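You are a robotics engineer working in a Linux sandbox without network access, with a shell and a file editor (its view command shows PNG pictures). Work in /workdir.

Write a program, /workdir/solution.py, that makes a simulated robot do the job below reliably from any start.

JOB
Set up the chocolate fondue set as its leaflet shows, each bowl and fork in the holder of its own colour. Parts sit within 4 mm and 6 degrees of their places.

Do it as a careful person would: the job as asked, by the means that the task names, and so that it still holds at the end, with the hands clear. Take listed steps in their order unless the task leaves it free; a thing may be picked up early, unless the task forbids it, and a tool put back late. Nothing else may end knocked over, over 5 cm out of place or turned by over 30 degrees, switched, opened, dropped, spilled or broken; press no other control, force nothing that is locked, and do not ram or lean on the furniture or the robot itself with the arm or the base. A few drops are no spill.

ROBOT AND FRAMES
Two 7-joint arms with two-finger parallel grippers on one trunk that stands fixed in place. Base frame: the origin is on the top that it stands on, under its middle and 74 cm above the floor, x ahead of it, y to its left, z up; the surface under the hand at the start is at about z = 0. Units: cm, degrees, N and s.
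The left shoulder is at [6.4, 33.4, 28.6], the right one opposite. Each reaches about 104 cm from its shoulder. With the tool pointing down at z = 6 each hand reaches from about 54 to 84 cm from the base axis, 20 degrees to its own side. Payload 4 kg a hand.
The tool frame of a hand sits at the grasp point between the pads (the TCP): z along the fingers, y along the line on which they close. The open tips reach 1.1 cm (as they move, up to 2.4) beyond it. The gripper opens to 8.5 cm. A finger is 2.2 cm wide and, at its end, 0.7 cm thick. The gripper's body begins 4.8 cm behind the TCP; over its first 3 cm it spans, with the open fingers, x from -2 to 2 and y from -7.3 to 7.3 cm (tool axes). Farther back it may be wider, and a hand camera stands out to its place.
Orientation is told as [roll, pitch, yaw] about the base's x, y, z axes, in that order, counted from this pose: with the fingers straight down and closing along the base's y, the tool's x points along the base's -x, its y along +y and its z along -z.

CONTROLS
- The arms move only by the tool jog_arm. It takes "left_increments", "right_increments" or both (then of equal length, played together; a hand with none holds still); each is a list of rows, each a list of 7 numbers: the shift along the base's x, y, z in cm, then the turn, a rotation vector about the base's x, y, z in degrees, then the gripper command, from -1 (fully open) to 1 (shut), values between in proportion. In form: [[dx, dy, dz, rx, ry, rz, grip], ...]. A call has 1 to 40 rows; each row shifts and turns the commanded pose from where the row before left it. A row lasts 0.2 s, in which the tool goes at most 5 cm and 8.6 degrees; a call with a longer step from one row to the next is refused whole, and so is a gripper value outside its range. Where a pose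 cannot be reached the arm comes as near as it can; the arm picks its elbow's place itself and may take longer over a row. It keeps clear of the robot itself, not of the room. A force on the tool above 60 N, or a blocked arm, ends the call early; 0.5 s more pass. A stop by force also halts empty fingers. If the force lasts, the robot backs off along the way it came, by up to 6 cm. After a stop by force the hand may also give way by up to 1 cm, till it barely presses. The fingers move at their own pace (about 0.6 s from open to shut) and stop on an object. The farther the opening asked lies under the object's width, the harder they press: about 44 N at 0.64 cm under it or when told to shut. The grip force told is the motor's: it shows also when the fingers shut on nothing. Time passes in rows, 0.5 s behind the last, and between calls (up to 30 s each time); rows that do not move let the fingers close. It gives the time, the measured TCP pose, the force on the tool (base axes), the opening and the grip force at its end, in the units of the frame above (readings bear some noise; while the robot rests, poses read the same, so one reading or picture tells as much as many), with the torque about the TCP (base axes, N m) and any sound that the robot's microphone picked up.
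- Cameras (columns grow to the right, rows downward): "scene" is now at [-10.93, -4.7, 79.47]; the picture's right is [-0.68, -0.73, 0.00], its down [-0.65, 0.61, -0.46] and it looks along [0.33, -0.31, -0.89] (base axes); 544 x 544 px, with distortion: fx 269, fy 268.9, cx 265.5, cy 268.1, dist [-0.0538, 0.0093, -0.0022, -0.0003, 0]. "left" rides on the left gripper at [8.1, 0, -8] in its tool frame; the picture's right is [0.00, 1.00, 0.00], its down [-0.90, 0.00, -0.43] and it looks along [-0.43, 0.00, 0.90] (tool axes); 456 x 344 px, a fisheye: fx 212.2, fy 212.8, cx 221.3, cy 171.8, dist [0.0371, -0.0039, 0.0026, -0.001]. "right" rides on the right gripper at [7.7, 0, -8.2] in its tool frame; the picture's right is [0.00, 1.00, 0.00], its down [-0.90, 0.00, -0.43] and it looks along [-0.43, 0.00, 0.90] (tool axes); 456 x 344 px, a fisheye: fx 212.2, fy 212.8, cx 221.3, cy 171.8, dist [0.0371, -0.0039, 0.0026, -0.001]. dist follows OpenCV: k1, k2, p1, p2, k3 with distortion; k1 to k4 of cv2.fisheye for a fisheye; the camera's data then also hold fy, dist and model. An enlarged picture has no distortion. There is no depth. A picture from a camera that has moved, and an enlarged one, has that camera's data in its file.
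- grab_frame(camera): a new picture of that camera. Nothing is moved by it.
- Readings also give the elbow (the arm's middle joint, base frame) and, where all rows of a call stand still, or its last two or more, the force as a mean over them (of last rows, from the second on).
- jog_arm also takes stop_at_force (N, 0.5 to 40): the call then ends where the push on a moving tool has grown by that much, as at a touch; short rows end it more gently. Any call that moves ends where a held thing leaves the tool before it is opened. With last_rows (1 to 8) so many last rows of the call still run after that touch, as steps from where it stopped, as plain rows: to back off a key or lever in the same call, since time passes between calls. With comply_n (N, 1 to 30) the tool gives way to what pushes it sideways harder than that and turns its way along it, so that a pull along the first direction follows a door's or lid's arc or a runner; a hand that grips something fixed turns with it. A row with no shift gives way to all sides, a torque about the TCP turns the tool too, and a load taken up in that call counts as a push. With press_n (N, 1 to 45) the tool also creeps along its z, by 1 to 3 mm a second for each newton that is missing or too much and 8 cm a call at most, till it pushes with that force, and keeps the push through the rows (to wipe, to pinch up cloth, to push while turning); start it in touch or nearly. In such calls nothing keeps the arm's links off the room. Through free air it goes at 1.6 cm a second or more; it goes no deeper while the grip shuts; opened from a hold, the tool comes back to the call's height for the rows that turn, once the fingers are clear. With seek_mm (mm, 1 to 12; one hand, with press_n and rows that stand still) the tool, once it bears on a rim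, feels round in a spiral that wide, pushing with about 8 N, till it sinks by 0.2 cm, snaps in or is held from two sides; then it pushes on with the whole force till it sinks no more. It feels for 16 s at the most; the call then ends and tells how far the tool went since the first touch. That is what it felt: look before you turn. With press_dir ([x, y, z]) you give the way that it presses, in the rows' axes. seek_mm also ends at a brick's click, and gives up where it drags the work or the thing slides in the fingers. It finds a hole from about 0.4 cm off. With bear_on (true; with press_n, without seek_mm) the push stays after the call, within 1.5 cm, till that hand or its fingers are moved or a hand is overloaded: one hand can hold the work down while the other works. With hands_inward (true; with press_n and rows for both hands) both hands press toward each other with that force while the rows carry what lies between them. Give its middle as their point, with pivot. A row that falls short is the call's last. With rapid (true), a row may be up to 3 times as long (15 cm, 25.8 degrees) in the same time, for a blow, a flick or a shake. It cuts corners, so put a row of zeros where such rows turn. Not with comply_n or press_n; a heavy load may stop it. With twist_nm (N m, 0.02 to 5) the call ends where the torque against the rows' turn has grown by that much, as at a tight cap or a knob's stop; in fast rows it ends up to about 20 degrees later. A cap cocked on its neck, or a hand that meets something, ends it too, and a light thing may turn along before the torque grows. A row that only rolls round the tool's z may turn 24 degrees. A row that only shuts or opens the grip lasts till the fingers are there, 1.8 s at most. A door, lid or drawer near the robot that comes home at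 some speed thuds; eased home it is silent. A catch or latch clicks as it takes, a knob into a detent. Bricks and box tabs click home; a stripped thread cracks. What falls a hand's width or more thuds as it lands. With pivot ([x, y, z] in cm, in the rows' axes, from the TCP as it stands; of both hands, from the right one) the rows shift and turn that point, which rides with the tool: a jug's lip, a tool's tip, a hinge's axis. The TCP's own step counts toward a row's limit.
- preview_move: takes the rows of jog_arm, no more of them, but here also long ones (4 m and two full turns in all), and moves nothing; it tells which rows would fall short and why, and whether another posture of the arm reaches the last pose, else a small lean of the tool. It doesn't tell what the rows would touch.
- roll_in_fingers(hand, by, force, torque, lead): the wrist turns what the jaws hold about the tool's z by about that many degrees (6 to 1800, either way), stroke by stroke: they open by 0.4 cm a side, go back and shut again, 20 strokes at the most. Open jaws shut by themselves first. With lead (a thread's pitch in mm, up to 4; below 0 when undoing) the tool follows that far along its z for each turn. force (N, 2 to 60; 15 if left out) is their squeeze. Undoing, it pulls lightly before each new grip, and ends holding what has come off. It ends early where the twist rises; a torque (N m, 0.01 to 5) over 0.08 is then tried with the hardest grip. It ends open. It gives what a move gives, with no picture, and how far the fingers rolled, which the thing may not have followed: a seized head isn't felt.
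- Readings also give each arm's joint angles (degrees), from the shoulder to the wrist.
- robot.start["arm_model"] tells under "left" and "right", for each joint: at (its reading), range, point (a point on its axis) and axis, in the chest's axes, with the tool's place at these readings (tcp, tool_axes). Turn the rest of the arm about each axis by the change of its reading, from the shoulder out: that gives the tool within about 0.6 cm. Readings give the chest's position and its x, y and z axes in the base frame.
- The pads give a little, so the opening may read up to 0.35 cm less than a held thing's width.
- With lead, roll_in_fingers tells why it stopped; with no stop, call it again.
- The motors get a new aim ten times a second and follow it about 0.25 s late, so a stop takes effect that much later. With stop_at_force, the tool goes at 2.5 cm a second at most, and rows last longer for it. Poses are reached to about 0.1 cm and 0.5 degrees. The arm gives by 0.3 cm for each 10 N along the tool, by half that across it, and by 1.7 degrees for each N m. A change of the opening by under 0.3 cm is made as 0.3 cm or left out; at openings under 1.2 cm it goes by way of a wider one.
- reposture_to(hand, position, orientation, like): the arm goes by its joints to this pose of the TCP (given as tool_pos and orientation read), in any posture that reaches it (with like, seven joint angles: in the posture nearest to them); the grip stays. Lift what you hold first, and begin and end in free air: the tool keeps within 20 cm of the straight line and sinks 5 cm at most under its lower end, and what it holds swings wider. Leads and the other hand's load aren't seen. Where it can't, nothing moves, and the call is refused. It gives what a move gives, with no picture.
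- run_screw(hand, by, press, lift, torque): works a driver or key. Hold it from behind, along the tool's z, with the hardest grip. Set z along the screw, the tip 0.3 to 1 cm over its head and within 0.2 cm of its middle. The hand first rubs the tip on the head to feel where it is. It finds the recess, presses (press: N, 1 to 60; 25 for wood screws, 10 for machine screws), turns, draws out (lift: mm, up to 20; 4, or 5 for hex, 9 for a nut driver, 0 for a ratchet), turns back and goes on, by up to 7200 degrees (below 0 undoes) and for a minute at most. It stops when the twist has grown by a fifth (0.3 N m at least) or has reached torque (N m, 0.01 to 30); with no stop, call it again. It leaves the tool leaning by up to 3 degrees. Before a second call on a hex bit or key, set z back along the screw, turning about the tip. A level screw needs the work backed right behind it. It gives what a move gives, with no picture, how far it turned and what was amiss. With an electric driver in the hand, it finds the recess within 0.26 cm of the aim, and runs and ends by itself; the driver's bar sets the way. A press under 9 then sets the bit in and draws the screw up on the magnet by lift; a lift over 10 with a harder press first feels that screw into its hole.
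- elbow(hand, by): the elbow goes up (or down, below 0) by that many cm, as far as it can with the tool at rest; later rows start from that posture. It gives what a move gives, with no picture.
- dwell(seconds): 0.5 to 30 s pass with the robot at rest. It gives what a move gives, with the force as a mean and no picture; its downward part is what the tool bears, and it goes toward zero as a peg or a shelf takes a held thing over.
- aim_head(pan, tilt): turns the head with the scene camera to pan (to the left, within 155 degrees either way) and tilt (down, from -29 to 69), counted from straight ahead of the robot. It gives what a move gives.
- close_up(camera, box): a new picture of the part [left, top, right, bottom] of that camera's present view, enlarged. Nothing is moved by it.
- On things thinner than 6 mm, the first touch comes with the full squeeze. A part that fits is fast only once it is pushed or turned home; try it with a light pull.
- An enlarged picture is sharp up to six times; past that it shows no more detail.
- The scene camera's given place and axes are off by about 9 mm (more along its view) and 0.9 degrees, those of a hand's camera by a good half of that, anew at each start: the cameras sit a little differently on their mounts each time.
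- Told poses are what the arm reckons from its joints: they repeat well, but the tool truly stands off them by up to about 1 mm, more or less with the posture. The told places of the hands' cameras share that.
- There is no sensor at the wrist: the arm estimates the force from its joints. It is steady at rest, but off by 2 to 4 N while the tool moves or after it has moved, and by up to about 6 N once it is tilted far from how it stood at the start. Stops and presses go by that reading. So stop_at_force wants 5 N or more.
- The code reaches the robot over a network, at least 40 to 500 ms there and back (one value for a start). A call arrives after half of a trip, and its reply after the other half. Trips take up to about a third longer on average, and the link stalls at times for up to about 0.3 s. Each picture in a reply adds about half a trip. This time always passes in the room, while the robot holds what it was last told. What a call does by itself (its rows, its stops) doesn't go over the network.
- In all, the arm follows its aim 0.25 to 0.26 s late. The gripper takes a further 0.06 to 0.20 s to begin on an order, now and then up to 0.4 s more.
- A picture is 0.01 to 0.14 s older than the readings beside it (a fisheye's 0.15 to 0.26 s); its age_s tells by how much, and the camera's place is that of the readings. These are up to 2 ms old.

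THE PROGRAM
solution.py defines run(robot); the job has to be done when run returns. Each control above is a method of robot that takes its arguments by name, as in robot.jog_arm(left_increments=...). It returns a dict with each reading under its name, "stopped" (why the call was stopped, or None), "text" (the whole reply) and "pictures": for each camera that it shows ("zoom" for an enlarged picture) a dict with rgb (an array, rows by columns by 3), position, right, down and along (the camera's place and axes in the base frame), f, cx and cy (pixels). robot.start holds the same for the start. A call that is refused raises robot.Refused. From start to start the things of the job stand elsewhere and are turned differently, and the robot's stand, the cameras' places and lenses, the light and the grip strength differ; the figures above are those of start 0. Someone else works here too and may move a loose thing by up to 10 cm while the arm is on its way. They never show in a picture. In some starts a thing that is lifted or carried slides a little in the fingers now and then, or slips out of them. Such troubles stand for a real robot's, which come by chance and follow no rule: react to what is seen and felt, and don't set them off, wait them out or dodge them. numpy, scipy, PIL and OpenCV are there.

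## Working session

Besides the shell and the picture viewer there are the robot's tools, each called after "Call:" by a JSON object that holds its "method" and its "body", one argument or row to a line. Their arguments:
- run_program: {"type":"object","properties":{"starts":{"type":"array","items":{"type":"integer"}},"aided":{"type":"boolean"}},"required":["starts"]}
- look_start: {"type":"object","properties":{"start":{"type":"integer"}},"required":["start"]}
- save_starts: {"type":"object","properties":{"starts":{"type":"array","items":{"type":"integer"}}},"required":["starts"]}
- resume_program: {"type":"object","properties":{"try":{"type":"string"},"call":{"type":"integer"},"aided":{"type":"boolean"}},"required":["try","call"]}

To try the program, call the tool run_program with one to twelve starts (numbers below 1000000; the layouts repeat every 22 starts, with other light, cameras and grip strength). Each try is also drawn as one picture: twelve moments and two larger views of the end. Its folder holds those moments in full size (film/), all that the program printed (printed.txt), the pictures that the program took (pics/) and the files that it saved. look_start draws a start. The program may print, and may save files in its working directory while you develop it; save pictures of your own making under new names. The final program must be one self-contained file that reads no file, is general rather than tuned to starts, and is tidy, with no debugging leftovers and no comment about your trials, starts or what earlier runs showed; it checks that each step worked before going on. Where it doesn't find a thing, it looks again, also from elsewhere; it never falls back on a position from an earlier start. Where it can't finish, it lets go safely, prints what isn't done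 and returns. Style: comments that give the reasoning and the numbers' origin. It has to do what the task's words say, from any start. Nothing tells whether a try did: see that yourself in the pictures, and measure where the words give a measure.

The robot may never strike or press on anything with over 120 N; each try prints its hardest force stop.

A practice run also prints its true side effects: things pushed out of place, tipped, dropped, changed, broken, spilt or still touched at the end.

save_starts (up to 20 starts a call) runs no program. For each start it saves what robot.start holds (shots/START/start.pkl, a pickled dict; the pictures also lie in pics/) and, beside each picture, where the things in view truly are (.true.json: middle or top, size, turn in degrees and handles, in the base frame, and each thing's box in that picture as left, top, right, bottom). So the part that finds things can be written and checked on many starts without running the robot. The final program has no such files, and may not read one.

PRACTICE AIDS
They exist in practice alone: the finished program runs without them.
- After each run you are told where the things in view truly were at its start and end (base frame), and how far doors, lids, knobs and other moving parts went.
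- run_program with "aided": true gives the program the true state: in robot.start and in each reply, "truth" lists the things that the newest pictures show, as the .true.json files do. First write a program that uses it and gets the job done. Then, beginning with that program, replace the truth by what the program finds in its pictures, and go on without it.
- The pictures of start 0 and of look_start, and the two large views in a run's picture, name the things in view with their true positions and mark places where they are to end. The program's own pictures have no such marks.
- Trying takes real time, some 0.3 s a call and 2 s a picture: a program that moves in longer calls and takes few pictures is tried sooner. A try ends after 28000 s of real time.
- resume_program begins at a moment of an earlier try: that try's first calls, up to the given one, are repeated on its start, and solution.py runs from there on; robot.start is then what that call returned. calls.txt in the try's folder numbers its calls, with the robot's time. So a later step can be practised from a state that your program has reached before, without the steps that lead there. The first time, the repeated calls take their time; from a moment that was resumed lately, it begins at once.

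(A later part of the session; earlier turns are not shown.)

```bash
cd /workdir; cat src/c_vision.py
```

```text
# ------------------------------------------------------------------------------------------ seeing

# Hue, half width of the hue and least saturation, measured with the grey table top taken as white.
HUES = {'red': (4, 14, 0.4), 'orange': (23, 12, 0.35), 'yellow': (41, 14, 0.5),
        'green': (112, 55, 0.25), 'blue': (230, 35, 0.3)}
# Least brightness of things without a colour, the table top being 1.
GREYS = {'plain': 0.2, 'pale': 0.7, 'cream': 1.05}


class View:
    """One undistorted picture, with the poses of camera and tool, and the solids that block it."""

    def __init__(self, picture, camera, tool, screens, white):
        self.camera, self.tool, self.white, self.maps = camera, tool, white, {}
        self.f, self.centre = picture['f'], np.array([picture['cx'], picture['cy']])
        self.rgb = np.asarray(picture['rgb'], np.float32) / 255
        self.size = np.array(self.rgb.shape[1::-1])
        # The root lifts edges between dark things to the level of those between bright ones.
        self.smooth = cv2.GaussianBlur(np.sqrt(self.rgb), (0, 0), 0.7)
        pixels = np.dstack(np.meshgrid(*(np.arange(1, n, 3) for n in self.size)))
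        ends = camera @ np.dstack([(pixels - self.centre) / self.f, np.ones(pixels.shape[:2])])
        depth = np.min([solid.entry(camera.p, ends) for solid in screens], 0)
        self.free_depth = cv2.resize(depth, tuple(self.size), interpolation=cv2.INTER_NEAREST)

    def project(self, points, camera=None):
        camera = camera or self.camera
        local = (points - camera.p) @ camera.R
        return local[..., :2] / np.maximum(local[..., 2:], 1e-3) * self.f + self.centre

    def normals(self, points, along):
        x, y = np.moveaxis(unit(self.project(points + 0.01 * along) - self.project(points)), -1, 0)
        return np.stack([-y, x], -1)

    def sample(self, image, pixels):
        x, y = np.moveaxis(np.clip(np.rint(pixels), 0, self.size - 1).astype(int), -1, 0)
        return image[y, x]

    def scale(self, points):
        """Pixels to a cm at the points."""
        return self.f / np.linalg.norm(points.reshape(-1, 3).mean(0) - self.camera.p)

    def shows(self, points, solids=()):
        pixels = self.project(points)
        shown = ((pixels > 4) & (pixels < self.size - 5)).all(-1)
        shown &= (points - self.camera.p) @ self.camera.axis < self.sample(self.free_depth, pixels)
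        for solid in solids:
            shown[shown] = solid.entry(self.camera.p, points[shown]) > 1
        return shown

    def outline(self, shape, pose, others):
        """The edge points of a shape that this picture should show, in the shape's frame."""
        points, along = shape.outline(pose.inverse() @ self.camera.p)
        shown = self.shows(pose @ points, others)
        return points[shown], along[shown]

    def edge_field(self, pixels, normals, blur):
        """How strongly edges there have the given normal (1 at best, -1 across it), and any normal."""
        if blur not in self.maps:
            dx, dy = (cv2.Sobel(self.smooth, cv2.CV_32F, i, 1 - i, scale=1 / 8) for i in (1, 0))
            # With the angle doubled, light-to-dark and dark-to-light add up while grain cancels.
            doubled = np.dstack([(dx * dx - dy * dy).sum(2), (2 * dx * dy).sum(2)])
            power = (dx * dx + dy * dy).sum(2, keepdims=True)
            self.maps[blur] = cv2.GaussianBlur(doubled / (power + 0.03 ** 2), (0, 0), blur)
        x, y = np.moveaxis(normals, -1, 0)
        a, b = np.moveaxis(self.sample(self.maps[blur], pixels), -1, 0)
        return a * (x * x - y * y) + b * 2 * x * y, np.hypot(a, b)

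    def colour(self, name, pixels):
        """From 0 to 1, how well each pixel has the colour."""
        if name not in self.maps:
            hue, saturation, value = cv2.split(cv2.cvtColor(self.rgb / self.white, cv2.COLOR_RGB2HSV))
            if name in HUES:
                middle, width, least = HUES[name]
                match = ramp(np.abs(wrap(hue - middle)), width, width / 2)
                match *= ramp(saturation, least - 0.15, least + 0.1)
            elif name in GREYS:
                match = ramp(value, GREYS[name], GREYS[name] + 0.2) * ramp(saturation, 0.35, 0.25)
            else:
                match = ramp(value, 0.6, 0.45) * ramp(value * saturation, 0.2, 0.1)
            self.maps[name] = match
        return self.sample(self.maps[name], pixels)

    def nearest_edges(self, points, along, reach):
        """For each point the clearest edge of its direction within reach pixels, and if there is one."""
        pixels, normals = self.project(points), self.normals(points, along)
        steps = np.arange(-reach - 1, reach + 1.01, 0.5)
        profile = 0
        for side in (-1, 0, 1):
            line = (pixels + side * normals[:, ::-1] * (1, -1))[:, None] + normals[:, None] * steps[:, None]
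            profile += cv2.remap(self.smooth, line.astype(np.float32), None, cv2.INTER_CUBIC,
                                 borderMode=cv2.BORDER_REPLICATE) / 3
        slope = np.linalg.norm(profile[:, 2:] - profile[:, :-2], axis=2)
        before, here, after = slope[:, :-2], slope[:, 1:-1], slope[:, 2:]
        steps = steps[2:-2]
        aligned, strength = self.edge_field(line[:, 2:-2], normals[:, None], 1.0)
        peak = (here >= after) & (here > before) & (here > 0.02) & (aligned > 0.7 * strength)
        merit = np.where(peak, np.sqrt(here) * np.exp(-0.5 * (steps / (0.6 * reach)) ** 2), 0)
        best = np.arange(len(points)), merit.argmax(1)
        offset = steps[best[1]] + 0.25 * (before - after)[best] / ((before - 2 * here + after)[best] - 1e-9)
        return pixels + normals * offset[:, None], normals, merit[best] > 0


def fit(shape, pose, views, others, spread, frame=None, reaches=(6, 4, 2.5), seat_spread=()):
    """Move a shape till its outline lies on the pictures' edges.

    spread: how far it may be off, as three shifts and three turns in the frame's axes. With
    seat_spread the camera's seat on the hand is fitted too, and the views are set right.
    Returns the pose and the share of the outline that lies on an edge.
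    """
    frame = frame or Pose(pose.p)
    spread = np.r_[spread, seat_spread]
    cameras = [view.camera for view in views]

    def placed(x):
        seat = Pose(x[6:9], turn(*x[9:])) if seat_spread else Pose()
        return pose.nudged(x, frame), [camera @ seat for camera in cameras]

    def misses(x):
        now, eyes = placed(x)
        return np.concatenate([[]] + [
            ((views[i].project(now @ points, eyes[i]) - found) * normals).sum(1) / grain
            for i, points, found, normals, grain in matches])

    x = np.zeros(len(spread))
    for reach in reaches:
        now, matches, count = placed(x)[0], [], 0
        for i, view in enumerate(views):
            points, along = view.outline(shape, now, others)
            if len(points):
                # The shapes are true to about 0.4 mm; in near views that is more than a pixel.
                grain = max(1, 0.04 * view.scale(now @ points))
                found, normals, good = view.nearest_edges(now @ points, along @ now.R.T, reach * grain)
                matches.append((i, points[good], found[good], normals[good], grain))
                count += len(points)
        for _ in range(4):
            miss = misses(x)
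            slopes = np.stack([(misses(x + 1e-3 * e) - miss) / 1e-3 for e in np.eye(len(x))], 1)
            # Cauchy weights shut out foreign edges.
            weighted = slopes.T / (1 + (miss / max(0.5, reach / 5)) ** 2)
            x = x - np.linalg.solve(weighted @ slopes + np.diag(spread ** -2.0), weighted @ miss + x / spread ** 2)
        for view, camera in zip(views, placed(x)[1]):
            view.camera = camera
    return placed(x)[0], (np.abs(misses(x)) < 1).sum() / max(count, 30)


def colour_match(shape, poses, views, others):
    """For each pose, from 0 to 1, how well the shape's spots have their colours."""
    shares = []
    for colour, spots in shape.spots:
        points = np.array([pose @ spots for pose in poses])
        shown = np.array([view.shows(points, others) for view in views])
        totals = (np.array([view.colour(colour, view.project(points)) for view in views]) * shown).sum(2)
        # Glare bleaches a thing in some views, so the best view counts as much as all together.
        best = (totals / np.maximum(shown.sum(2), 0.6 * len(spots))).max(0)
        shares.append((best + totals.sum(0) / np.maximum(shown.sum((0, 2)), 2)) / 2)
    return np.mean(shares, 0)


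def edge_matches(shape, pose, steps, frame, views, others, tolerance, count=1):
    """Of the steps from a pose, the few that lay its outline along most edges, within tolerance cm."""
    moves = frame.R @ Rotation.from_rotvec(steps[:, 3:], degrees=True).as_matrix() @ frame.R.T
    turns = (moves @ pose.R).transpose(0, 2, 1).astype(np.float32)
    places = (frame @ steps[:, :3] + moves @ (pose.p - frame.p))[:, None].astype(np.float32)
    total = np.zeros(len(steps))
    for view in views:
        points, along = shape.outline(pose.inverse() @ view.camera.p)
        free = np.ones(len(points), bool)
        for solid in others:
            free &= solid.entry(view.camera.p, pose @ points) > 1
        keep = np.flatnonzero(free)[::1 + free.sum() // 120]
        if len(keep):
            points, along = points[keep] @ turns + places, along[keep] @ turns
            blur = np.ceil(0.5 * tolerance * view.scale(points[0]))
            aligned, _ = view.edge_field(view.project(points), view.normals(points, along), blur)
            # A hidden point counts as a middling one, so that no pose wins by showing more of itself.
            shown = view.shows(points)
            total += np.where(shown, aligned, aligned[shown].mean() if shown.any() else 0).sum(1)
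    corners, best = shape.solids[0].skin(50) @ turns + places, []
    while len(best) < count and total.max() > -np.inf:
        best.append(pose.nudged(steps[total.argmax()], frame))
        total[np.linalg.norm(corners - corners[total.argmax()], axis=2).max(1) < 2.5 * tolerance] = -np.inf
    return best


# How a thing may differ from its expected pose, in three shifts and three turns: how far it is
# searched for, and how far a fit may move it from there.
Play = namedtuple('Play', 'search spread')
ON_TABLE = Play((0.9, 0.9, 0, 0, 0, 6), (1, 1, 0.1, 0.1, 0.1, 5))
IN_RACK = Play((1.2, 1.2, 0, 4, 4, 0), (1, 1, 0.05, 2, 2, 1))
IN_FINGERS = Play((0.6, 0, 1.2, 0, 10, 0), (0.07, 0.05, 0.07, 0.7, 2, 1))
IN_SEAT = Play((0.3, 0.3, 0, 4, 4, 0), (0.3, 0.3, 0.1, 2, 2, 3))


def locate(shape, pose, views, others, play, frame):
    """Fit from the expected pose and from the likeliest others; the expected one wins a close call."""
    steps = grid(*(span(half, step) for half, step in zip(play.search, (0.15,) * 3 + (2.0,) * 3)))
    starts = [pose, *edge_matches(shape, pose, steps, frame, views, others, 0.12, 4)]
    fits = [fit(shape, start, views, others, play.spread, frame, (4, 2.5, 2)) for start in starts]
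    return max(fits, key=lambda result: result[1] + 0.05 * (result is fits[0]))


def landmark_places(mark, places, views, others, count):
    """The few best of many places for a round feature that stands upright."""
    rim, along = mark.outline()
    colour, spots = mark.spots[0]
    score, seen = np.zeros(len(places)), np.zeros(len(places))
    for view in views:
        shown = np.flatnonzero(view.shows(places + spots.mean(0), others))
        seen[shown] += 1
        match = view.colour(colour, view.project(places[shown, None] + spots)).mean(1)
        shown, match = shown[match > 0.15], match[match > 0.15]
        if len(rim):
            points = places[shown, None] + rim
            match *= view.edge_field(view.project(points), view.normals(points, along), 1.5)[0].mean(1)
        score[shown] += match
    score /= seen + 1    # one picture alone proves little
    best = []
    while len(best) < count and score.max(initial=0) > 0:
        best.append(places[score.argmax()])
        score[np.linalg.norm(places - best[-1], axis=1) < 1.5] = 0
    return best


UPRIGHT = (1, 1, 0.002, 0.002, 0.002, 5)    # the spread of a fit that keeps a thing flat on the table


def search(shape, places, views, others):
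    """Candidates (merit, pose) for an upright thing, the best first."""
    found = []
    for x, y, mark in shape.landmarks:
        for place in landmark_places(mark, places, views, others, 2 if len(shape.landmarks) > 1 else 5):
            yaws = np.arange(0, shape.symmetry or 1, 2.0)
            poses = [Pose(place) @ spun(yaw) @ Pose((-x, -y, 0)) for yaw in yaws]
            matches = colour_match(shape, poses, views, others)
            if matches.max() > 0.2:
                turns = wrap(yaws[matches > 0.75 * matches.max()] - yaws[matches.argmax()])
                steps = grid(span(0.6, 0.2), span(0.6, 0.2), [0], [0], [0], turns)
                pose, = edge_matches(shape, poses[matches.argmax()], steps, Pose(place), views, others, 0.2)
                pose, edges = fit(shape, pose, views, others, UPRIGHT, reaches=(4, 2.5))
                found.append((edges * colour_match(shape, [pose], views, others)[0], pose))
    return sorted(found, key=lambda candidate: -candidate[0])
```

```bash
cd /workdir; cat src/d_hand.py src/e_arm.py
```

```text
# ------------------------------------------------------------------------------- the arm and its hand

FULL_OPENING = 8.5
FINGERS_DOWN = np.diag([-1.0, 1.0, -1.0])
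UPPER_ARM, FOREARM, HAND_LENGTH = 42.1, 31.4, 31.0    # from the arm model: joint to joint to TCP


def fingertip(opening):
    """How far the tips reach past the TCP: they swing on links of 5.75 cm, from 1.1 to 2.45."""
    return np.sqrt(5.75 ** 2 - (opening / 2 - 0.55) ** 2) - 3.3


def finger_solids(opening):
    """Pad, backing and links of both fingers, in the tool's frame."""
    h, tip = opening / 2, fingertip(opening)
    knuckle_y, knuckle_z = (np.interp(opening, (0, 2.1, 5.5, 8.5), v)
                            for v in ((5.0, 5.5, 6.0, 6.1), (-5.7, -6.3, -7.3, -8.2)))
    solids = []
    for s in (1, -1):
        solids += [block((-1.1, 1.1), (s * h, s * (h + 0.7)), (tip - 3.75, tip)),
                   block((-0.9, 0.9), (s * (h + 0.7), s * (h + 1.35)), (tip - 4.3, tip - 0.6)),
                   bar((0, s * (h + 1.0), tip - 4.1), (0, s * (h + 2.8), tip - 5.1), 1.4, 0.7),
                   bar((0, s * (h + 2.4), tip - 4.9), (0, s * knuckle_y, knuckle_z), 1.4, 0.7),
                   bar((0, s * knuckle_y, knuckle_z), (0, s * 3.1, -8.4), 1.4, 0.7),
                   bar((0, s * (h + 0.7), tip - 4.4), (0, s * 1.3, -7.5), 1.95, 0.6)]
    return solids


HAND_BODY = [block((-2, 2), (-2.5, 2.5), (-8, -4.8)), block((-2, 2), (-4, 4), (-9.5, -7)),
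             drum(3.9, -17, -8.5), drum(4.7, -HAND_LENGTH - 4, -17),
             block((-5.1, -2.8), (-1.6, 1.6), (-11.5, -7.9)),
             block((3.7, 9.7), (-1.5, 1.5), (-12, -7.7)),      # the camera on its stalk
             block((3.5, 7.8), (-4.5, 4.5), (-16.3, -13))]
FOREARM_POINTS = drum(4.7, 0, FOREARM).skin(4.0)


@lru_cache(maxsize=None)
def hand_points(opening):
    return np.vstack([s.skin(1.1) for s in finger_solids(opening)] + [s.skin(2.0) for s in HAND_BODY])


def fixed_solids(shoulder):
    """The arm's own column and shoulder, and the mast of the scene camera."""
    x, y, z = shoulder
    return [drum(4.7, 0, z - 8, x, y), drum(6.0, z - 8, z + 6, x, y),
            drum(5.2, 0, 6), block((-5, 7.5), (-4, 4), (3, 12)), bar((3, 0, 8), (-9, 0, 78), 4.0)]


def camera_pose(picture):
    u, _, v = np.linalg.svd(np.array([picture['right'], picture['down'], picture['along']], float).T)
    return Pose(picture['position'], u @ v)


def tool_pose(readings, hand='right'):
    R = Rotation.from_euler('xyz', readings[hand + '_orientation'], degrees=True).as_matrix()
    return Pose(readings[hand + '_tool_pos'], R @ FINGERS_DOWN)


def leaning(yaw, tilt):
    """The tool's turn: tilt leans the fingers about their closing line, the way the camera looks."""
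    return turn(z=yaw) @ turn(y=-tilt) @ FINGERS_DOWN


class Setback(Exception):
    """A step did not work out; the part is looked for and the step is tried again."""


class Arm:
    """The right arm with its gripper and camera. It reaches the whole set alone."""

    def __init__(self, robot):
        start = robot.start
        self.robot, self.readings, self.lens = robot, start, start['pictures']['right']
        self.aim, self.opening = tool_pose(start), FULL_OPENING
        joints = np.array(start['arm_model']['right']['point'])
        self.shoulder = np.r_[joints[0, :2], joints[1, 2]] + start['chest position']
        self.fixed = fixed_solids(self.shoulder)
        self.told_mounts = [self.aim.inverse() @ camera_pose(self.lens)]
        self.seat, self.white = Pose(), None    # the camera's offset from its told place; the table's colour

    # ---- reach

    def posture(self, tool):
        """Elbow and wrist with the elbow up, and the wrist's distance, bend and roll."""
        wrist = tool.p - HAND_LENGTH * tool.axis
        out = wrist - self.shoulder
        far = np.linalg.norm(out)
        along = (UPPER_ARM ** 2 - FOREARM ** 2 + far ** 2) / (2 * far)
        rise = np.sqrt(max(UPPER_ARM ** 2 - along ** 2, 0))
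        elbow = self.shoulder + along * unit(out) + rise * unit(UP - out * out[2] / far ** 2)
        hinge = np.cross(tool.axis, wrist - elbow) @ tool.R
        roll = np.degrees(np.arctan2(-hinge[0], hinge[1]))
        return elbow, wrist, far, angle_between(wrist - elbow, tool.axis), roll

    def strain(self, tool):
        """0 for an easy pose, 1 or more at the limits.

        The elbow folds to a wrist distance of 24.3 cm and stretches to 73; the wrist bends by 117
        degrees, is singular when straight, and rolls by 175, of which the elbow's swivel takes 30.
        """
        _, wrist, far, bend, roll = self.posture(tool)
        return max((29 - far) / 3.5, (far - 65) / 6, (22 - bend) / 12, (bend - 100) / 10, (abs(roll) - 110) / 35,
                   (20 - np.linalg.norm((wrist - self.shoulder)[:2])) / 6, 0)

    def body(self, tool, opening, load=np.zeros((0, 3))):
        """Points on the hand, on its load and round the forearm."""
        elbow, wrist = self.posture(tool)[:2]
        forearm = Pose(wrist, swing(UP, elbow - wrist)) @ FOREARM_POINTS
        return np.vstack([tool @ hand_points(opening), tool @ load, forearm])

    def polar(self, tool):
        """A pose as (radius, azimuth, height, yaw) round the arm's column, and its lean.

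        The yaw counts from the camera being outside, where the last joint is in mid range.
        """
        out = tool.p - self.shoulder
        facing = heading(tool.R[:, 1]) - 90
        place = np.array([np.hypot(*out[:2]), heading(out), tool.p[2], wrap(facing - heading(out) - 180)])
        return place, turn(z=-facing) @ tool.R

    def from_polar(self, place, lean):
        radius, azimuth, height, yaw = place
        return Pose(turn(z=azimuth) @ (radius, 0, height) + self.shoulder * (1, 1, 0),
                    turn(z=azimuth + yaw + 180) @ lean)

    def arch(self, end, height, bulge, upright):
        """A way that rises to a height, swings round the column that much farther out, and sinks."""
        (a, lean_a), (b, lean_b) = self.polar(self.aim), self.polar(end)
        roll = self.readings['right_joint angles'][6]
        a[3] = roll + wrap(a[3] - roll)
        tops = [(np.array([v[0] + bulge, v[1], max(height, v[2]), v[3]]), FINGERS_DOWN if upright else lean)
                for v, lean in ((a, lean_a), (b, lean_b))]
        corners = [(a, lean_a), *tops, (b, lean_b)]
        path = [self.aim]
        for (u, lean_u), (v, lean_v) in zip(corners, corners[1:]):
            lean = turn_vector(lean_v @ lean_u.T)
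            dr, da, dz, dyaw = v - u
            length = np.linalg.norm([dr, np.radians(da) * max(u[0], v[0]), dz])
            count = int(np.ceil(max(length / 2.5, abs(da + dyaw) / 8, np.linalg.norm(lean) / 5) - 1e-6))
            path += [self.from_polar(u + s * (v - u), turn(*s * lean) @ lean_u)
                     for s in np.arange(1, count + 1) / max(count, 1)]
        return path

    def route(self, end, solids, opening, load):
        """The lowest and shortest arch to a pose that keeps 2 cm from everything, or else 1 cm."""
        def room(path):
            return gaps(np.vstack([self.body(tool, opening, load) for tool in path]), solids, 2.0)

        allowed = max(1, self.strain(self.aim), self.strain(end)) + 0.05
        # Loose things may have been moved meanwhile, so the empty hand passes over the tallest, the
        # pot. A load is carried low, where a fall would do least harm.
        floor, at_ends = max(min(self.aim.p[2], end.p[2]), 0 if len(load) else 10), room([self.aim, end])
        for margin in (2.0, 1.0):
            for rise, bulge, upright in grid(np.arange(0, 45 - floor, 3.0), np.arange(-12, 25, 4.0), (0, 10)):
                path = self.arch(end, floor + rise, bulge, upright)
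                if (all(self.strain(tool) <= allowed for tool in path)
                        and (room(path) >= np.minimum(margin, at_ends) - 0.3).all()):
                    return path
        raise Setback('there is no free way')

    # ---- moving

    def jog(self, rows, **options):
        """Run rows of shift and turn; False if they ended early."""
        grip = 1 - 2 * self.opening / FULL_OPENING
        for first in range(0, len(rows), 40):
            self.readings = self.robot.jog_arm(
                right_increments=[[*map(float, row), grip] for row in rows[first:first + 40]], **options)
            if self.readings['stopped'] or 'out of reach' in self.readings['text']:
                self.aim = self.tool
                return False
        return True

    @property
    def tool(self):
        return tool_pose(self.readings)

    def follow(self, path, pace=3.5, **options):
        """Run along poses at up to pace cm a row, easing in and out; False if it ended early."""
        path = [self.aim, *path]
        efforts = [max(np.linalg.norm(b.p - a.p) / pace, np.linalg.norm(turn_vector(b.R @ a.R.T)) / (2 * pace))
                   for a, b in zip(path, path[1:])]
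        marks = np.cumsum([0, *efforts]) + 1e-9 * np.arange(len(path))
        ease = max(1.0, pace)    # rows to full speed, which makes 25 cm/s2
        speeds = np.ones(1)
        while speeds.sum() < marks[-1]:
            steps = np.arange(1, len(speeds) + 2)
            speeds = np.minimum(1, np.minimum(steps, steps[::-1]) / ease)
        rows, last = [], self.aim
        for at in np.interp(np.cumsum(speeds) / speeds.sum() * marks[-1], marks, np.arange(len(path))):
            i = min(int(at), len(path) - 2)
            pose = between(path[i], path[i + 1], at - i)
            rows.append(np.r_[pose.p - last.p, turn_vector(pose.R @ last.R.T)])
            last = pose
        self.aim = path[-1]
        return self.jog(rows, **options)

    def move(self, *path, pace=2.0):
        if not self.follow(path, pace):
            raise Setback('the arm stopped short')

    def feel(self, end, pace):
        """Go on a straight line till something is touched; False if it was.

        The force reading errs by up to 4 N in motion, so 7 N is the lightest sure touch.
        """
        return self.follow([end], pace, stop_at_force=7)

    def set_opening(self, opening):
        self.opening = float(np.clip(opening, 0, FULL_OPENING))
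        self.jog([np.zeros(6)])

    @property
    def width(self):
        return self.readings['right_grip_width']

    # ---- looking

    @property
    def told_mount(self):
        """The camera's told place on the tool; single readings scatter by 0.1 degrees."""
        mean = Rotation.from_matrix([mount.R for mount in self.told_mounts]).mean()
        return Pose(np.mean([mount.p for mount in self.told_mounts], 0), mean.as_matrix())

    def box_round(self, points):
        """The square of the fisheye picture that holds the points."""
        local = (self.aim @ self.told_mount @ self.seat).inverse() @ points
        angle = np.arctan2(np.hypot(local[:, 0], local[:, 1]), local[:, 2])
        bent = angle * np.polyval([*self.lens['dist'][::-1], 1], angle ** 2)
        pixels = unit(local[:, :2]) * bent[:, None] * self.lens['f'] + (self.lens['cx'], self.lens['cy'])
        size = np.array(self.lens['rgb'].shape[1::-1])
        size[1] = min(size[1], 280)    # lower down there is only the hand
        low, high = np.clip(pixels.min(0), 0, size), np.clip(pixels.max(0), 0, size)
        half = np.clip((high - low).max() / 2, 40, 140)    # sharp to six times, undistorted to 90 degrees
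        middle = np.clip((low + high) / 2, half, size - half)
        return [int(v) for v in (*middle - half, *middle + half)]

    def look(self, *regions):
        """A view of each set of points; None stands for the wide view past the fingers."""
        # The arm creeps on after a move, and a picture is 0.25 s older than its told pose.
        self.readings = self.robot.dwell(seconds=0.8)
        views = []
        for points in regions:
            box = [int(self.lens['cx']) - 140, 0, int(self.lens['cx']) + 140, 250]
            reply = self.robot.close_up(camera='right', box=box if points is None else self.box_round(points))
            picture = reply['pictures']['zoom']
            told = camera_pose(picture)
            self.told_mounts.append(self.tool.inverse() @ told)
            tool = told @ self.told_mount.inverse()
            screens = [tool @ solid.grown(0.2) for solid in finger_solids(self.width)] + self.fixed
            views.append(View(picture, told @ self.seat, tool, screens, self.white))
        return views


def park_left_arm(robot):
    """Swing the left arm about its own column till it points straight ahead, out of the way."""
    start = robot.start
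    axis = np.array(start['arm_model']['left']['point'][0]) + start['chest position']
    out = (np.array(start['left_tool_pos']) - axis) * (1, 1, 0)
    count = int(abs(heading(out)) / 3.5) + 1    # 3.5 degrees keep a row under 5 cm at full reach
    step = -heading(out) / count
    places = [turn(z=i * step) @ out for i in range(count + 1)]
    robot.jog_arm(left_increments=[[*map(float, b - a), 0, 0, float(step), -1] for a, b in zip(places, places[1:])])
```

```bash
cd /workdir; cat src/f_job.py
```

```text
# ------------------------------------------------------------------------------------------ the job

# A way to hold a part: outer and inner radius of the wall between the fingers (inner 0: across the
# whole part), the heights of the fingertips and of the wall's top, and the most the hand may lean.
Hold = namedtuple('Hold', 'outer inner low top tilt')
Grip = namedtuple('Grip', 'tool width tilt azimuth kind')    # tool: its pose in the part's frame
SPARE = 1.8        # the fingers come in this much wider than the part
STAND_OFF = 7.0    # from this far above, the camera sees the part past the fingers


class Thing:
    def __init__(self, name, shape):
        self.name, self.shape, self.pose = name, shape, None

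    @property
    def solids(self):
        return [self.pose @ solid for solid in self.shape.solids] if self.pose else []

    def bounds(self, margin=0.0):
        return np.vstack([solid.grown(margin).skin(10) for solid in self.solids])


class Part(Thing):
    """seat: its place on the board; depth: how far it sinks in there; on: the part that carries it."""

    def __init__(self, name, shape, holds, seat, depth, on=None, slot=None):
        super().__init__(name, shape)
        self.holds, self.seat, self.depth, self.on, self.slot = holds, Pose(seat), depth, on, slot
        self.rest = None    # its measured pose on the board, once it is in

    @property
    def lift(self):
        """Straight up, far enough to leave a socket or tube."""
        return (self.depth + 2.0) * UP

    def grips(self):
        for hold in self.holds:
            # A rod must not point away from the camera, or its lower end would be hidden.
            tilts = [tilt for tilt in span(hold.tilt, 5) if tilt >= 0 or hold.top < 7]
            for tilt, side in grid(tilts, (1, -1) if hold.inner else (0,)):
                # The piece of a leaning pad that is below the top reaches this far each way from the
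                # pad's lowest corner; the part is centred on it.
                lean, bite, sign = np.radians(abs(tilt)), hold.top - hold.low, np.sign(tilt) or 1
                ahead, behind = min(2.2 * np.cos(lean), bite / (np.tan(lean) + 1e-9)), bite * np.tan(lean)
                width = 2 * hold.outer
                if hold.inner:    # the flat inner pad spans a chord of the wall
                    width = hold.outer - np.sqrt(hold.inner ** 2 - (ahead + behind) ** 2 / 4)
                corner = np.array([sign * (behind - ahead) / 2, side * (hold.outer - width / 2), hold.low])
                R = leaning(0, tilt)
                tool = Pose(corner - R @ (1.1 * sign, 0, fingertip(width)), R)
                for azimuth in range(0, 360, 10):
                    turned = spun(azimuth) @ tool
                    if self.shape is not POT or abs(heading(turned.p)) > 50:    # clear of the handle
                        yield Grip(turned, round(width, 1), tilt, azimuth, (hold, tilt, side))


def leaflet_steps():
    """The parts in the leaflet's order. The fingertips stay 0.25 cm or more above each holder's rim."""
    cup = Part('burner cup', CUP, [Hold(2.4, 0, 0.75, 2.1, 45)], (0, 0, BOARD_TOP), 0.5)
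    light = Part('tea light', TEA_LIGHT, [Hold(1.9, 0, 0.8, 1.55, 40)], (0, 0, BOARD_TOP + 1.4), 0.7)
    legs = [Part(f'leg {i + 1}', LEG, [Hold(0.6, 0, 5.0, 7.5, 45)], (*LEG_SOCKETS[i], BOARD_TOP), 1.8,
                 slot=RACK_LEGS[i]) for i in range(3)]
    ring = Part('pot ring', RING, [Hold(6.4, 3.5, 0.35, 1.8, 25)], (0, 0, 7.9), 1.2)
    # Beside the column and the ring there is room only for a hand that holds the bowl by its wall.
    bowls = [Part(f'{colour} bowl', BOWLS[colour], [Hold(2.7, 0, 1.1, 3.2, 45), Hold(2.7, 2.4, 1.5, 3.2, 40)],
                  (*place, BOARD_TOP), 0.6) for colour, place in BOWL_HOLDERS.items()]
    pot = Part('pot', POT, [Hold(5.2, 4.8, 4.0, 6.6, 30)], (0, 0, 9.1), 0.6, ring)
    lid = Part('lid', LID, [Hold(1.1, 0, 2.2, 3.6, 30)], (0, 0, 15.1), 0.6, pot)
    forks = [Part(f'{colour} fork', FORKS[colour], [Hold(0.6, 0, 12.7, 15.5, 45)], (*place, BOARD_TOP), 6.0,
                  slot=RACK_FORKS[colour]) for colour, place in FORK_TUBES.items()]
    return [cup, light, *legs, ring, *bowls, pot, lid, *forks]


class Job:
    def __init__(self, robot):
        self.arm, self.parts = Arm(robot), leaflet_steps()
        self.board, self.leaflet = Thing('board', BOARD), Thing('leaflet', LEAFLET)
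        self.rack = Thing('rack', rack_shape())
        self.things = [self.board, self.leaflet, self.rack, *self.parts]
        self.beyond = []     # what may stand left of the set
        self.load = self.grip = self.held = None    # the part in the hand, how it was taken, how it sits now

    def solids(self, *but):
        return [solid for thing in self.things if thing not in but for solid in thing.solids]

    def obstacles(self, *but):
        return self.solids(self.load, *but) + self.arm.fixed + self.beyond

    # ---- moving about

    def awkwardness(self, tools, opening, solids):
        """What speaks against the hand being at these poses: strain and tight gaps. inf rules out."""
        strain = max(self.arm.strain(tool) for tool in tools)
        if strain >= 1 or any(abs(self.arm.polar(tool)[0][3]) > 155 for tool in tools):
            return np.inf
        room = gaps(np.vstack([self.arm.body(tool, opening) for tool in tools]), solids, 2.0)
        return np.inf if room.min() < 0.1 else 3 * strain ** 2 + ((2.0 - room) ** 4).sum() / 4

    def travel(self, end):
        load, opening = np.zeros((0, 3)), self.arm.opening
        if self.load:
            load = self.held @ np.vstack([solid.skin(1.0) for solid in self.load.shape.solids])
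            opening = self.grip.width
        table = block((-50, 100), (-150, 100), (-5, 0))
        self.arm.move(*self.arm.route(end, self.obstacles() + [table], opening, load), pace=2.0 if self.load else 3.5)

    def view_from(self, target, distance, yaw):
        """Bring the camera that far from a point, as near as may be to a yaw (see Arm.polar)."""
        mount, solids, best = self.arm.told_mount, self.obstacles(), (np.inf, None)
        ahead = mount @ (distance * unit(np.array([0, -0.15, 1])))    # above the fingers in the picture
        azimuth = heading(target - self.arm.shoulder)
        for change, tilt in grid(span(180, 15), span(30, 10)):
            R = leaning(azimuth + 180 + yaw + change, tilt)
            tool = Pose(target - R @ ahead, R)
            cost = abs(change) / 60 + abs(tilt) / 40
            if cost < best[0] and all(s.entry((tool @ mount).p, target) > 1 for s in self.arm.fixed):
                best = min(best, (cost + self.awkwardness([tool], FULL_OPENING, solids), tool), key=lambda c: c[0])
        if best[1] is None:
            raise Setback('there is no place to look from')
        self.travel(best[1])

    # ---- finding the set

    def sweep(self, azimuths, radius, height):
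        """Wide views from an arc round the column, high above everything on the table."""
        views = []
        for azimuth in azimuths:
            self.travel(self.arm.from_polar((radius, azimuth, height, 0), FINGERS_DOWN))
            views += self.arm.look(None)
        return views

    def places(self, xs, ys, solids):
        """Free places on the table, 0.4 cm apart."""
        places = grid(np.arange(*xs, 0.4), np.arange(*ys, 0.4), [0])
        for solid in solids + self.arm.fixed:
            places = places[solid.distance(places + 0.4 * UP) > 1]
        return places

    def find(self, thing, views, xs=(-8, 50), ys=(-92, 14), least=0.33):
        """True things reach a merit of 0.45 to 0.85, look-alikes 0.25 at most."""
        others = self.solids(thing)
        found = search(thing.shape, self.places(xs, ys, others), views, others)
        if found and found[0][0] > least:
            thing.pose = found[0][1]
            return True
        return False

    def find_rack(self, views):
        racked = [part for part in self.parts if part.slot]
        for part in racked:
            part.pose = None
        self.rack.shape = rack_shape([(part.slot, part.shape) for part in racked])
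        found = self.find(self.rack, views, least=0.15)
        self.rack.shape = rack_shape()
        for part in racked:
            part.pose = self.rack.pose and self.rack.pose @ part.slot
        return found

    def calibrate(self, views):
        """Fit the camera's true seat to the board, seen with the hand turned different ways."""
        for yaw in (70, 0, -70):
            self.view_from(self.board.pose @ (BOARD_TOP * UP), 36, yaw)
            views += self.arm.look(self.board.bounds(1.5))
        told = views[0].camera
        self.board.pose, _ = fit(BOARD, self.board.pose, views, [], UPRIGHT,
                                 reaches=(14, 10, 7, 5, 3, 2), seat_spread=(0.7,) * 6)
        self.arm.seat = self.arm.seat @ told.inverse() @ views[0].camera

    def survey(self):
        views = self.sweep((-65, -32, 0, 32, 65), 36, 40)
        table = self.places((5, 45), (-75, 0), [])[::20]
        colours = np.vstack([view.sample(view.rgb, view.project(table))[view.shows(table)] for view in views])
        greyness = colours.min(1) / (colours.max(1) + 0.1)
        self.arm.white = np.median(colours[greyness > np.percentile(greyness, 67)], 0)
        for view in views:
            view.white = self.arm.white
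        if not self.find(self.board, views, least=0.12):
            raise Setback('the board was not found')
        self.beyond = [block((-5, 50), (-95, 20), (0, 17))]    # till they are found, things may be anywhere
        self.calibrate(views)
        behind, steps = Pose((-2, -40, 0)), grid(span(6, 0.6), span(30, 0.6), [0], [0], [0], [0])
        pose, share = fit(LEAFLET, *edge_matches(LEAFLET, behind, steps, behind, views, [], 0.8), views, [], UPRIGHT)
        self.leaflet.pose = pose if share > 0.5 else None
        loose = [part for part in self.parts if not part.slot]
        # Large things first, as they hide small ones; a tea light can pass for the cup, but not the reverse.
        if not self.find_rack(views):
            raise Setback('the rack was not found')
        for thing in loose[::-1]:
            if not self.find(thing, views):
                raise Setback(f'the {thing.name} was not found')
        # Other people's things begin left of the set; they are up to 14 cm high.
        edge = max(thing.bounds()[:, 1].max() for thing in self.things if thing.pose and thing is not self.leaflet)
        self.beyond = [block((8, 50), (edge + 2.5, 60), (0, 14))]

    # ---- measuring

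    def measure(self, thing, views, play):
        """Set a thing's pose right from views; returns the share of its outline that was seen there."""
        if not thing.shape.symmetry:
            play = play._replace(search=play.search[:5] + (0,))
        middle = Pose((thing.pose @ thing.shape.solids[0]).pose.p)
        pose, share = locate(thing.shape, thing.pose, views, self.solids(thing), play, middle)
        if share > 0.4:
            thing.pose = pose
        return share

    def measure_board(self, views):
        before = self.board.pose
        self.board.pose = Pose(before.p * (1, 1, 0), turn(z=heading(before.R[:, 0])))
        # The arm tells its place to 0.1 cm; a fit in all axes takes that error out near the hand.
        share = self.measure(self.board, views, ON_TABLE._replace(search=(0.6, 0.6, 0, 0, 0, 0)))
        for part in self.parts:
            if part.rest:
                part.pose = self.board.pose @ part.rest
        return share

    def measure_load(self, views):
        """Measure the part in the fingers, where it may have slid or swung about the closing line."""
        part, tool = self.load, views[0].tool
        pads = tool @ Pose((0, 0, fingertip(self.grip.width) - 1))
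        pose, share = locate(part.shape, tool @ self.held, views, self.solids(part), IN_FINGERS, pads)
        if share > 0.4:
            self.held = tool.inverse() @ pose
        part.pose = tool @ self.held
        return share

    # ---- taking a part

    def goal(self, part):
        """Where the part is to be: on its seat, centred on the part that carries it."""
        shift = (part.on.rest.p - part.on.seat.p) * (1, 1, 0) if part.on else 0
        return self.board.pose @ part.seat.shifted(shift)

    def ease_of(self, part, tool, opening, solids):
        """The awkwardness of going straight down to a pose and up again."""
        heights = np.linspace(0, max(STAND_OFF, part.lift[2]), 4)
        cost = self.awkwardness([tool.shifted(height * UP) for height in heights], opening, solids)
        return cost + abs(self.arm.polar(tool)[0][3]) / 200

    def best_placing(self, part, held, width, solids):
        """(cost, tool pose) of the easiest way to hold the part at its goal."""
        tools = [self.goal(part) @ spun(angle) @ held.inverse() for angle in range(0, 360, part.shape.symmetry or 10)]
        return min(((self.ease_of(part, tool, width + 1, solids), tool) for tool in tools), key=lambda c: c[0])

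    def choose_grip(self, part):
        """The grip that is easiest at both ends; the hand keeps its lean, so the part stays upright."""
        solids, placings, best = self.obstacles(part, part.on), {}, (np.inf, None)
        for grip in part.grips():
            cost = (grip.tilt / 25) ** 2 + part.holds.index(grip.kind[0])
            kind = grip.kind, grip.azimuth % (part.shape.symmetry or 10)
            if cost + placings.get(kind, 0) < best[0]:
                cost += self.ease_of(part, part.pose @ grip.tool, grip.width + SPARE, solids)
                if cost < best[0] and kind not in placings:
                    placings[kind] = self.best_placing(part, grip.tool.inverse(), grip.width, solids)[0]
                best = min(best, (cost + placings.get(kind, 0), grip), key=lambda c: c[0])
        if best[1] is None:
            raise Setback('there is no room to take it')
        return best[1]

    def take(self, part):
        arm, grip = self.arm, self.choose_grip(part)
        arm.opening = grip.width + SPARE
        self.travel((part.pose @ grip.tool).shifted(STAND_OFF * UP))
        views = arm.look(part.bounds(1.5))
        play = IN_RACK if part.slot else ON_TABLE
        if self.measure(part, views, play) <= 0.55:
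            raise Setback('it is not where it was')
        tool = part.pose @ grip.tool
        arm.move(tool.shifted((arm.aim.p[2] - tool.p[2]) * UP))
        if not arm.feel(tool, 0.5):
            raise Setback('the fingers met something')
        views += arm.look(part.bounds(1.0))
        if self.measure(part, views, play._replace(search=(0,) * 6)) <= 0.55:
            raise Setback('it is not where it was')
        arm.set_opening(0)
        if abs(arm.width - grip.width + 0.1) > 0.4:
            raise Setback('the fingers did not close on it')
        self.load, self.grip, self.held = part, grip, views[-1].tool.inverse() @ part.pose
        self.held.p[1] = grip.tool.inverse().p[1]    # closing centres it
        part.slot = None
        arm.move(tool.shifted(part.lift), pace=1.0)

    # ---- setting it in

    def aligned(self, part, tool):
        """The tool pose nearest to the given one that holds the part at its goal."""
        goal, now = self.goal(part), tool @ self.held
        angle = heading(goal.R.T @ swing(now.axis, goal.axis) @ now.R[:, 0])
        step = part.shape.symmetry
        return goal @ spun(step * round(angle / step) if step else angle) @ self.held.inverse()

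    def sight(self, part):
        """Measure the held part and the board from one place, so that the camera's errors cancel."""
        part.pose = self.arm.aim @ self.held
        views = self.arm.look(part.bounds(1.5), None)
        if self.measure_load(views[:1]) <= 0.4:
            raise Setback('it is not seen in the fingers')
        if self.measure_board(views) <= 0.4:
            raise Setback('the board is not where it was')
        return views[0].tool

    def errors(self, part):
        """How far the part is from its goal: sideways, up, in tilt and in turn."""
        off = self.goal(part).inverse() @ part.pose
        step = part.shape.symmetry
        twist = abs(wrap(heading(off.R[:, 0]) * 360 / step) * step / 360) if step else 0
        return np.hypot(*off.p[:2]), off.p[2], angle_between(off.axis, UP), twist

    def put(self, part):
        arm = self.arm
        for attempt in range(8):
            cost, tool = self.best_placing(part, self.held, self.grip.width, self.obstacles(part.on))
            if cost == np.inf:
                raise Setback('there is no room to set it in')
            above = (part.depth + 3.5) * UP
            self.travel(tool.shifted(above))
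            tool = self.aligned(part, self.sight(part))
            sideways, _, tilt, _ = self.errors(part)
            if sideways > 0.6 or tilt > 3:
                continue
            arm.move(tool.shifted(above), tool.shifted((part.depth + 1.0) * UP), pace=1.0)
            arm.feel(tool.shifted(-0.2 * UP), 0.25)
            part.pose = arm.tool @ self.held
            if self.errors(part)[1] < 0.25:
                break
            arm.move(tool.shifted(above), pace=1.0)
        else:
            raise Setback('it does not go in')
        arm.set_opening(self.grip.width + 1.0)
        self.load = None
        arm.move(arm.aim.shifted(STAND_OFF * UP), pace=1.5)
        part.pose = self.aligned(part, arm.aim) @ self.held
        views = arm.look(part.bounds(1.5), None)
        self.measure_board(views)
        self.measure(part, views[:1], IN_SEAT)
        part.rest = self.board.pose.inverse() @ part.pose

    def refind(self, part):
        arm = self.arm
        if self.load:
            part.pose = arm.tool @ self.held
            if arm.width > self.grip.width - 0.4:
                raise SystemExit
        self.load, where, views = None, part.pose.p * (1, 1, 0), []
        part.pose = None
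        arm.move(arm.aim.shifted(5 * UP))
        arm.set_opening(FULL_OPENING)
        for yaw in (-50, 50):
            self.view_from(where, 32, yaw)
            views += arm.look(None)
        return self.find_rack(views) if part.slot else self.find(part, views)

    def run(self):
        self.survey()
        for part in self.parts:
            for attempt in range(3):
                try:
                    self.take(part)
                    self.put(part)
                    break
                except Setback as setback:
                    print(part.name, setback)
                    if not self.refind(part):
                        print('lost')
                        if 'leg' in part.name or 'ring' in part.name or 'pot' in part.name:
                            return
                        break


def run(robot):
    park_left_arm(robot)
    Job(robot).run()
```

```bash
cd /workdir; cat dev/hook.py dev/lib.py dev/replay.py dev/sum.sh dev/lg.sh dev/ed.py mk.sh
```

```text
# ================= development instrumentation =================
import pickle as _pk, time as _tm, traceback as _tb, os as _os
_L = open('log.txt', 'w')
def _log(*a):
    print(*a, file=_L, flush=True)
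np.set_printoptions(precision=2, suppress=True, linewidth=200)
class _Rec:
    def __init__(s, robot):
        s.r = robot; s.start = robot.start; s.Refused = robot.Refused; s.n = 0; s.truth = {}; s.t = 0
        s.f = open('rec.pkl', 'wb'); _pk.dump(('start', {}, robot.start), s.f); s.note(robot.start)
    def note(s, r):
        s.t = r.get('t', s.t)
        if r.get('pictures'): s.truth = r.get('truth', [])
    def __getattr__(s, name):
        def call(**k):
            r = getattr(s.r, name)(**k); s.n += 1; s.note(r)
            _pk.dump((name, k, r), s.f); s.f.flush()
            if name == 'jog_arm' and 'right_increments' in k:
                extra = [l for l in r['text'].split('\n') if not l.startswith(('t:', 'left_', 'right', 'chest', 'head'))]
                if r['stopped'] and 'left the tool' in r['stopped']: _log('  DROP')
                _log('    #%d jog %d rows t=%.0f' % (s.n, len(k['right_increments']), s.t), np.array(r['right_tool_pos']), 'F', r['right_wrist_force'], 'w', r['right_grip_width'], 'q', np.round(r['right_joint angles']).astype(int), (r['stopped'] or '')[:70], *[e[:100] for e in extra if not e.startswith('stopped')])
            return r
        return call
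_NAMES = {'pot': 'fondue pot', 'lid': 'fondue pot lid', 'board': 'fondue board'}
def _true(job, thing):
    n = thing.name; n = _NAMES.get(n, n).replace(' bowl', ' dip bowl').replace(' fork', ' fondue fork')
    if n.startswith('leg'): n = 'stand leg'
    c = [t for t in job.arm.robot.truth if t['name'] == n]
    if not c or not thing.pose: return ''
    h = c[0]['size'][2] / 2; mid = thing.pose @ np.array([2.35 if n == 'fondue pot' else 0, 0, h])
    t = min(c, key=lambda t: np.linalg.norm(mid - t['centre']))
    return 'vs truth %s tilt %s foot %.1f yaw %.0f' % (mid - t['centre'], t['tilt'], t['foot_top_z'][0], wrap(heading(thing.pose.R[:, 0]) - t['yaw'] + 90))
_K = [0]
def _draw(job, thing, views, tag):
    _os.makedirs('dbg', exist_ok=True)
    for v in views[-1:]:
        im = cv2.resize((255 * v.rgb[..., ::-1] ** 0.75).astype(np.uint8), (456, 456))
        if thing.pose:
            P, _ = v.outline(thing.shape, thing.pose, job.solids(thing))
            for u in v.project(thing.pose @ P): cv2.circle(im, tuple(int(x) for x in np.round(u * 16)), 11, (255, 0, 255), -1, cv2.LINE_AA, 4)
        cv2.imwrite('dbg/%03d_%s_%s.png' % (job.arm.robot.n, thing.name.replace(' ', ''), tag), im)
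def _desc(p):
    return '%s tilt %.1f' % (p.p, angle_between(p.axis, UP)) if p else 'None'
def _wrap(cls, name, after):
    if not hasattr(cls, name): return
    f = getattr(cls, name)
    def g(s, *a, **k):
        t = _tm.process_time()
        try: r = f(s, *a, **k)
        except Setback as e:
            if not getattr(e, 'told', 0): _log('  !! Setback in', name, ':', e); e.told = 1
            raise
        after(s, r, _tm.process_time() - t, *a, **k); return r
    setattr(cls, name, g)
def _m(s, r, t, thing, views, *a, **k):
    _log('  measure', thing.name, r if isinstance(r, bool) else '%.2f' % r, _desc(thing.pose), _true(s, thing)); _draw(s, thing, views, 'm')
def _ml(s, r, t, views, *a, **k):
    _log('  load', '%.2f' % r, 'held', s.held.p, turn_vector(s.held.R @ s._h0.R.T), 'slid', s.held.p - s._h0.p, _true(s, s.load), 'cpu %.1f' % t); _draw(s, s.load, views, 'h')
def _cg(s, r, t, part, *a, **k):
    s._h0 = r.tool.inverse(); tool = part.pose @ r.tool
    _log('== %s #%d' % (part.name, s.arm.robot.n), _desc(part.pose), 'grip: polar', s.arm.polar(tool)[0], 'tilt', r.tilt, 'w', r.width, 'posture', np.array(s.arm.posture(tool)[2:]), 'cpu %.1f' % t)
_wrap(Job, 'measure', _m); _wrap(Job, 'measure_load', _ml); _wrap(Job, 'choose_grip', _cg)
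_wrap(Job, 'find', lambda s, r, t, thing, *a, **k: _log('  find', thing.name, r, _desc(thing.pose), _true(s, thing), 'cpu %.1f' % t))
_wrap(Job, 'sight', lambda s, r, t, part, *a, **k: _log('  sight errors', np.array(s.errors(part))))
_wrap(Job, 'put', lambda s, r, t, part, *a, **k: _log('  PUT', part.name, np.array(s.errors(part)), 'rest', part.rest and part.rest.p))
def _rf(s, r, t, part):
    n = _NAMES.get(part.name, part.name).replace(' bowl', ' dip bowl').replace(' fork', ' fondue fork')
    _log('  REFIND', part.name, r, [(t['centre'], t['tilt'], t['foot_top_z']) for t in s.arm.robot.truth if t['name'] == n or n[:3] == 'leg' == t['name'][-3:]])
_wrap(Job, 'refind', _rf)
_wrap(Job, 'take', lambda *a, **k: None); _wrap(Job, 'travel', lambda *a, **k: None)
_wrap(Job, 'calibrate', lambda s, r, t, *a: _log('  seat', s.arm.seat.p, turn_vector(s.arm.seat.R), 'board', s.board.pose.p, _true(s, s.board)))
_wrap(Arm, 'route', lambda s, r, t, *a: _log('    route top %.0f n %d cpu %.1f' % (max(p.p[2] for p in r), len(r), t), 'posture', np.array(s.posture(r[-1])[2:])))
_C = open('cases.pkl', 'wb')
_P = lambda p: None if p is None else (p.p, p.R)
_S = lambda ss: [(_P(x.pose), x.half, x.is_round) for x in ss]
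_vi = View.__init__
_ROBOT = [None]
def _vinit(s, picture, camera, tool, screens, white):
    _vi(s, picture, camera, tool, screens, white); s._rec = (_ROBOT[0].n, _S(screens))
View.__init__ = _vinit
def _case(name):
    f = getattr(Job, name)
    def g(s, *a, **k):
        thing, views = (s.load, a[0]) if name == 'measure_load' else a[:2]
        _pk.dump(dict(kind=name, name=thing.name, args=[tuple(x) if isinstance(x, tuple) else x for x in a[2:]], kw=k, white=s.arm.white, held=_P(s.held), width=s.grip and s.grip.width,
                      poses={t.name: _P(t.pose) for t in s.things}, views=[(*v._rec, _P(v.camera), _P(v.tool)) for v in views]), _C); _C.flush()
        return f(s, *a, **k)
    setattr(Job, name, g)
_case('measure'); _case('measure_load')
_run = run
def run(robot):
    _ROBOT[0] = _Rec(robot)
    try: _run(_ROBOT[0])
    except BaseException:
        _log(_tb.format_exc()); print('CRASH', _tb.format_exc()[-80:])
"dev: load the sources as one namespace"
import glob,types,sys,pickle,json,time
sol=types.ModuleType('sol')
exec(compile(''.join(open(f).read() for f in sorted(glob.glob('/workdir/src/[a-z]_*.py'))),'sol','exec'),sol.__dict__)
globals().update({k:v for k,v in sol.__dict__.items() if not k.startswith('__')})
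np.set_printoptions(precision=2,suppress=True,linewidth=170)
def overlay(view,items,size=456,gamma=0.8,others=()):
    k=size/view.size[0]
    im=cv2.resize((255*view.rgb[...,::-1]**gamma).astype(np.uint8),(size,size),interpolation=cv2.INTER_CUBIC)
    for it in items:
        shape,pose=it[:2]; col=it[2] if len(it)>2 else (255,0,255)
        P,_=view.outline(shape,pose,others)
        for u in view.project(pose@P): cv2.circle(im,tuple(int(v) for v in np.round(((u+.5)*k-.5)*16)),11,col,-1,cv2.LINE_AA,4)
    return im
def mosaic(ims,cols,out='/tmp/a.png'):
    ims=list(ims)
    while len(ims)%cols: ims.append(ims[0]*0)
    cv2.imwrite(out,np.vstack([np.hstack(ims[i:i+cols]) for i in range(0,len(ims),cols)]))
def truth_pose(t):
    n=t['name']; c=np.array(t['centre'],float); yaw=t['yaw']
    p=np.r_[c[:2],t['foot_top_z'][0]]
    if n=='fondue pot': return Pose(p,turn(z=yaw-90))@Pose((-2.35,0,0))
    return Pose(p,turn(z=yaw-90))
"dev: rebuild views from a run's recording"
import sys;sys.path.insert(0,'/workdir/dev')
from lib import *
import re
def stream(path):
    f=open(path,'rb')
    while True:
        try: yield pickle.load(f)
        except EOFError: return
class Run:
    def __init__(s,d):
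        s.d=d=glob.glob('/workdir/runs/%s*'%d)[0]; s.calls=list(stream(d+'/rec.pkl')); st=s.calls[0][2]
        m=re.search(r'seat \[(.*?)\] \[(.*?)\]',open(d+'/log.txt').read())
        s.seat=Pose([float(x) for x in m[1].split()],turn(*[float(x) for x in m[2].split()]))
        s.mount=tool_pose(st).inverse()@camera_pose(st['pictures']['right'])
    def view(s,n):
        pic=s.calls[n][2]['pictures']['zoom']; told=camera_pose(pic); tool=told@s.mount.inverse()
        w=[c[2]['right_grip_width'] for c in s.calls[:n+1] if 'right_grip_width' in c[2]][-1]
        return View(pic,told@s.seat,tool,[tool@x.grown(.2) for x in finger_solids(w)],np.ones(3,'f')*.6)
    def truth(s,n,name): return [t for t in s.calls[n][2].get('truth',[]) if t['name']==name]
class Player:
    "plays a recording back to the program, as long as it makes the same calls"
    class Refused(Exception): pass
    def __init__(s,d): s.run=Run(d); s.start=s.run.calls[0][2]; s.n=0
    def __getattr__(s,name):
        def call(**k):
            s.n+=1
            if s.n>=len(s.run.calls) or s.run.calls[s.n][0]!=name: raise EOFError((s.n,name))
            return s.run.calls[s.n][2]
        return call
def P_(t): return None if t is None else Pose(*t)
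def cases(d):
    r=Run(d); out=[]
    for c in stream(r.d+'/cases.pkl'):
        c['run']=r; c['n']=c['views'][-1][0]; out.append(c)
    return out
def restore(c):
    r=c['run']; p=Player.__new__(Player); p.run=r; p.start=r.calls[0][2]; j=Job(p); j.arm.white=c['white']; j.arm.seat=r.seat
    for t in j.things: t.pose=P_(c['poses'].get(t.name))
    V=[View(r.calls[n][2]['pictures']['zoom'],P_(cam),P_(tool),[Solid(P_(a),h,k) for a,h,k in scr],c['white']) for n,scr,cam,tool in c['views']]
    thing=[t for t in j.things if t.name==c['name']][0]
    if c['kind']=='measure_load': j.load=thing; j.held=P_(c['held']); j.grip=Grip(None,c['width'],0,0,None)
    return j,thing,V
#!/bin/sh
for d in /workdir/runs/$1*; do echo $(basename $d) puts $(grep -c PUT $d/log.txt); grep -E 'DROP|REFIND|!! |Error|^==' $d/log.txt | cut -c1-170 | awk '/^==/{last=$2" "$3" "$4; next} {print "   ["last"]", $0}'; done
#!/bin/sh
# compact log: lg.sh run from-pattern [lines]
sed -n "/$2/,\$p" /workdir/runs/$1*/log.txt | grep -v -e '^    route' -e 'measure board 0.[6-9]' | sed -e 's/ q \[[^]]*\]//' -e 's/ cpu [0-9.]*//' -e 's/  */ /g' -e 's/ (right hand): the force on the tool changed by as.*/ TOUCH/' | awk '!/ jog / || /stopped|reach|slip|left/ || ENVIRON["J"]' | cut -c1-200 | head -${3:-100}
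def sub(p,old,new,n=1):
    s=open(p).read(); assert s.count(old)>=1,(p,old); open(p,'w').write(s.replace(old,new) if n==0 else s.replace(old,new,n))
def cut(p,a,b,new):
    s=open(p).read(); i=s.index(a); j=s.index(b,i) if b else len(s); open(p,'w').write(s[:i]+new+s[j:])
A,B,C,D,E,F=['/workdir/src/'+n+'.py' for n in 'a_geometry b_set c_vision d_hand e_arm f_job'.split()]
H='/workdir/dev/hook.py'
#!/bin/sh
cd /workdir; cat src/[a-z]_*.py > solution.py
[ "$1" = final ] || cat dev/hook.py >> solution.py
python3 -m py_compile solution.py && wc -l solution.py
```

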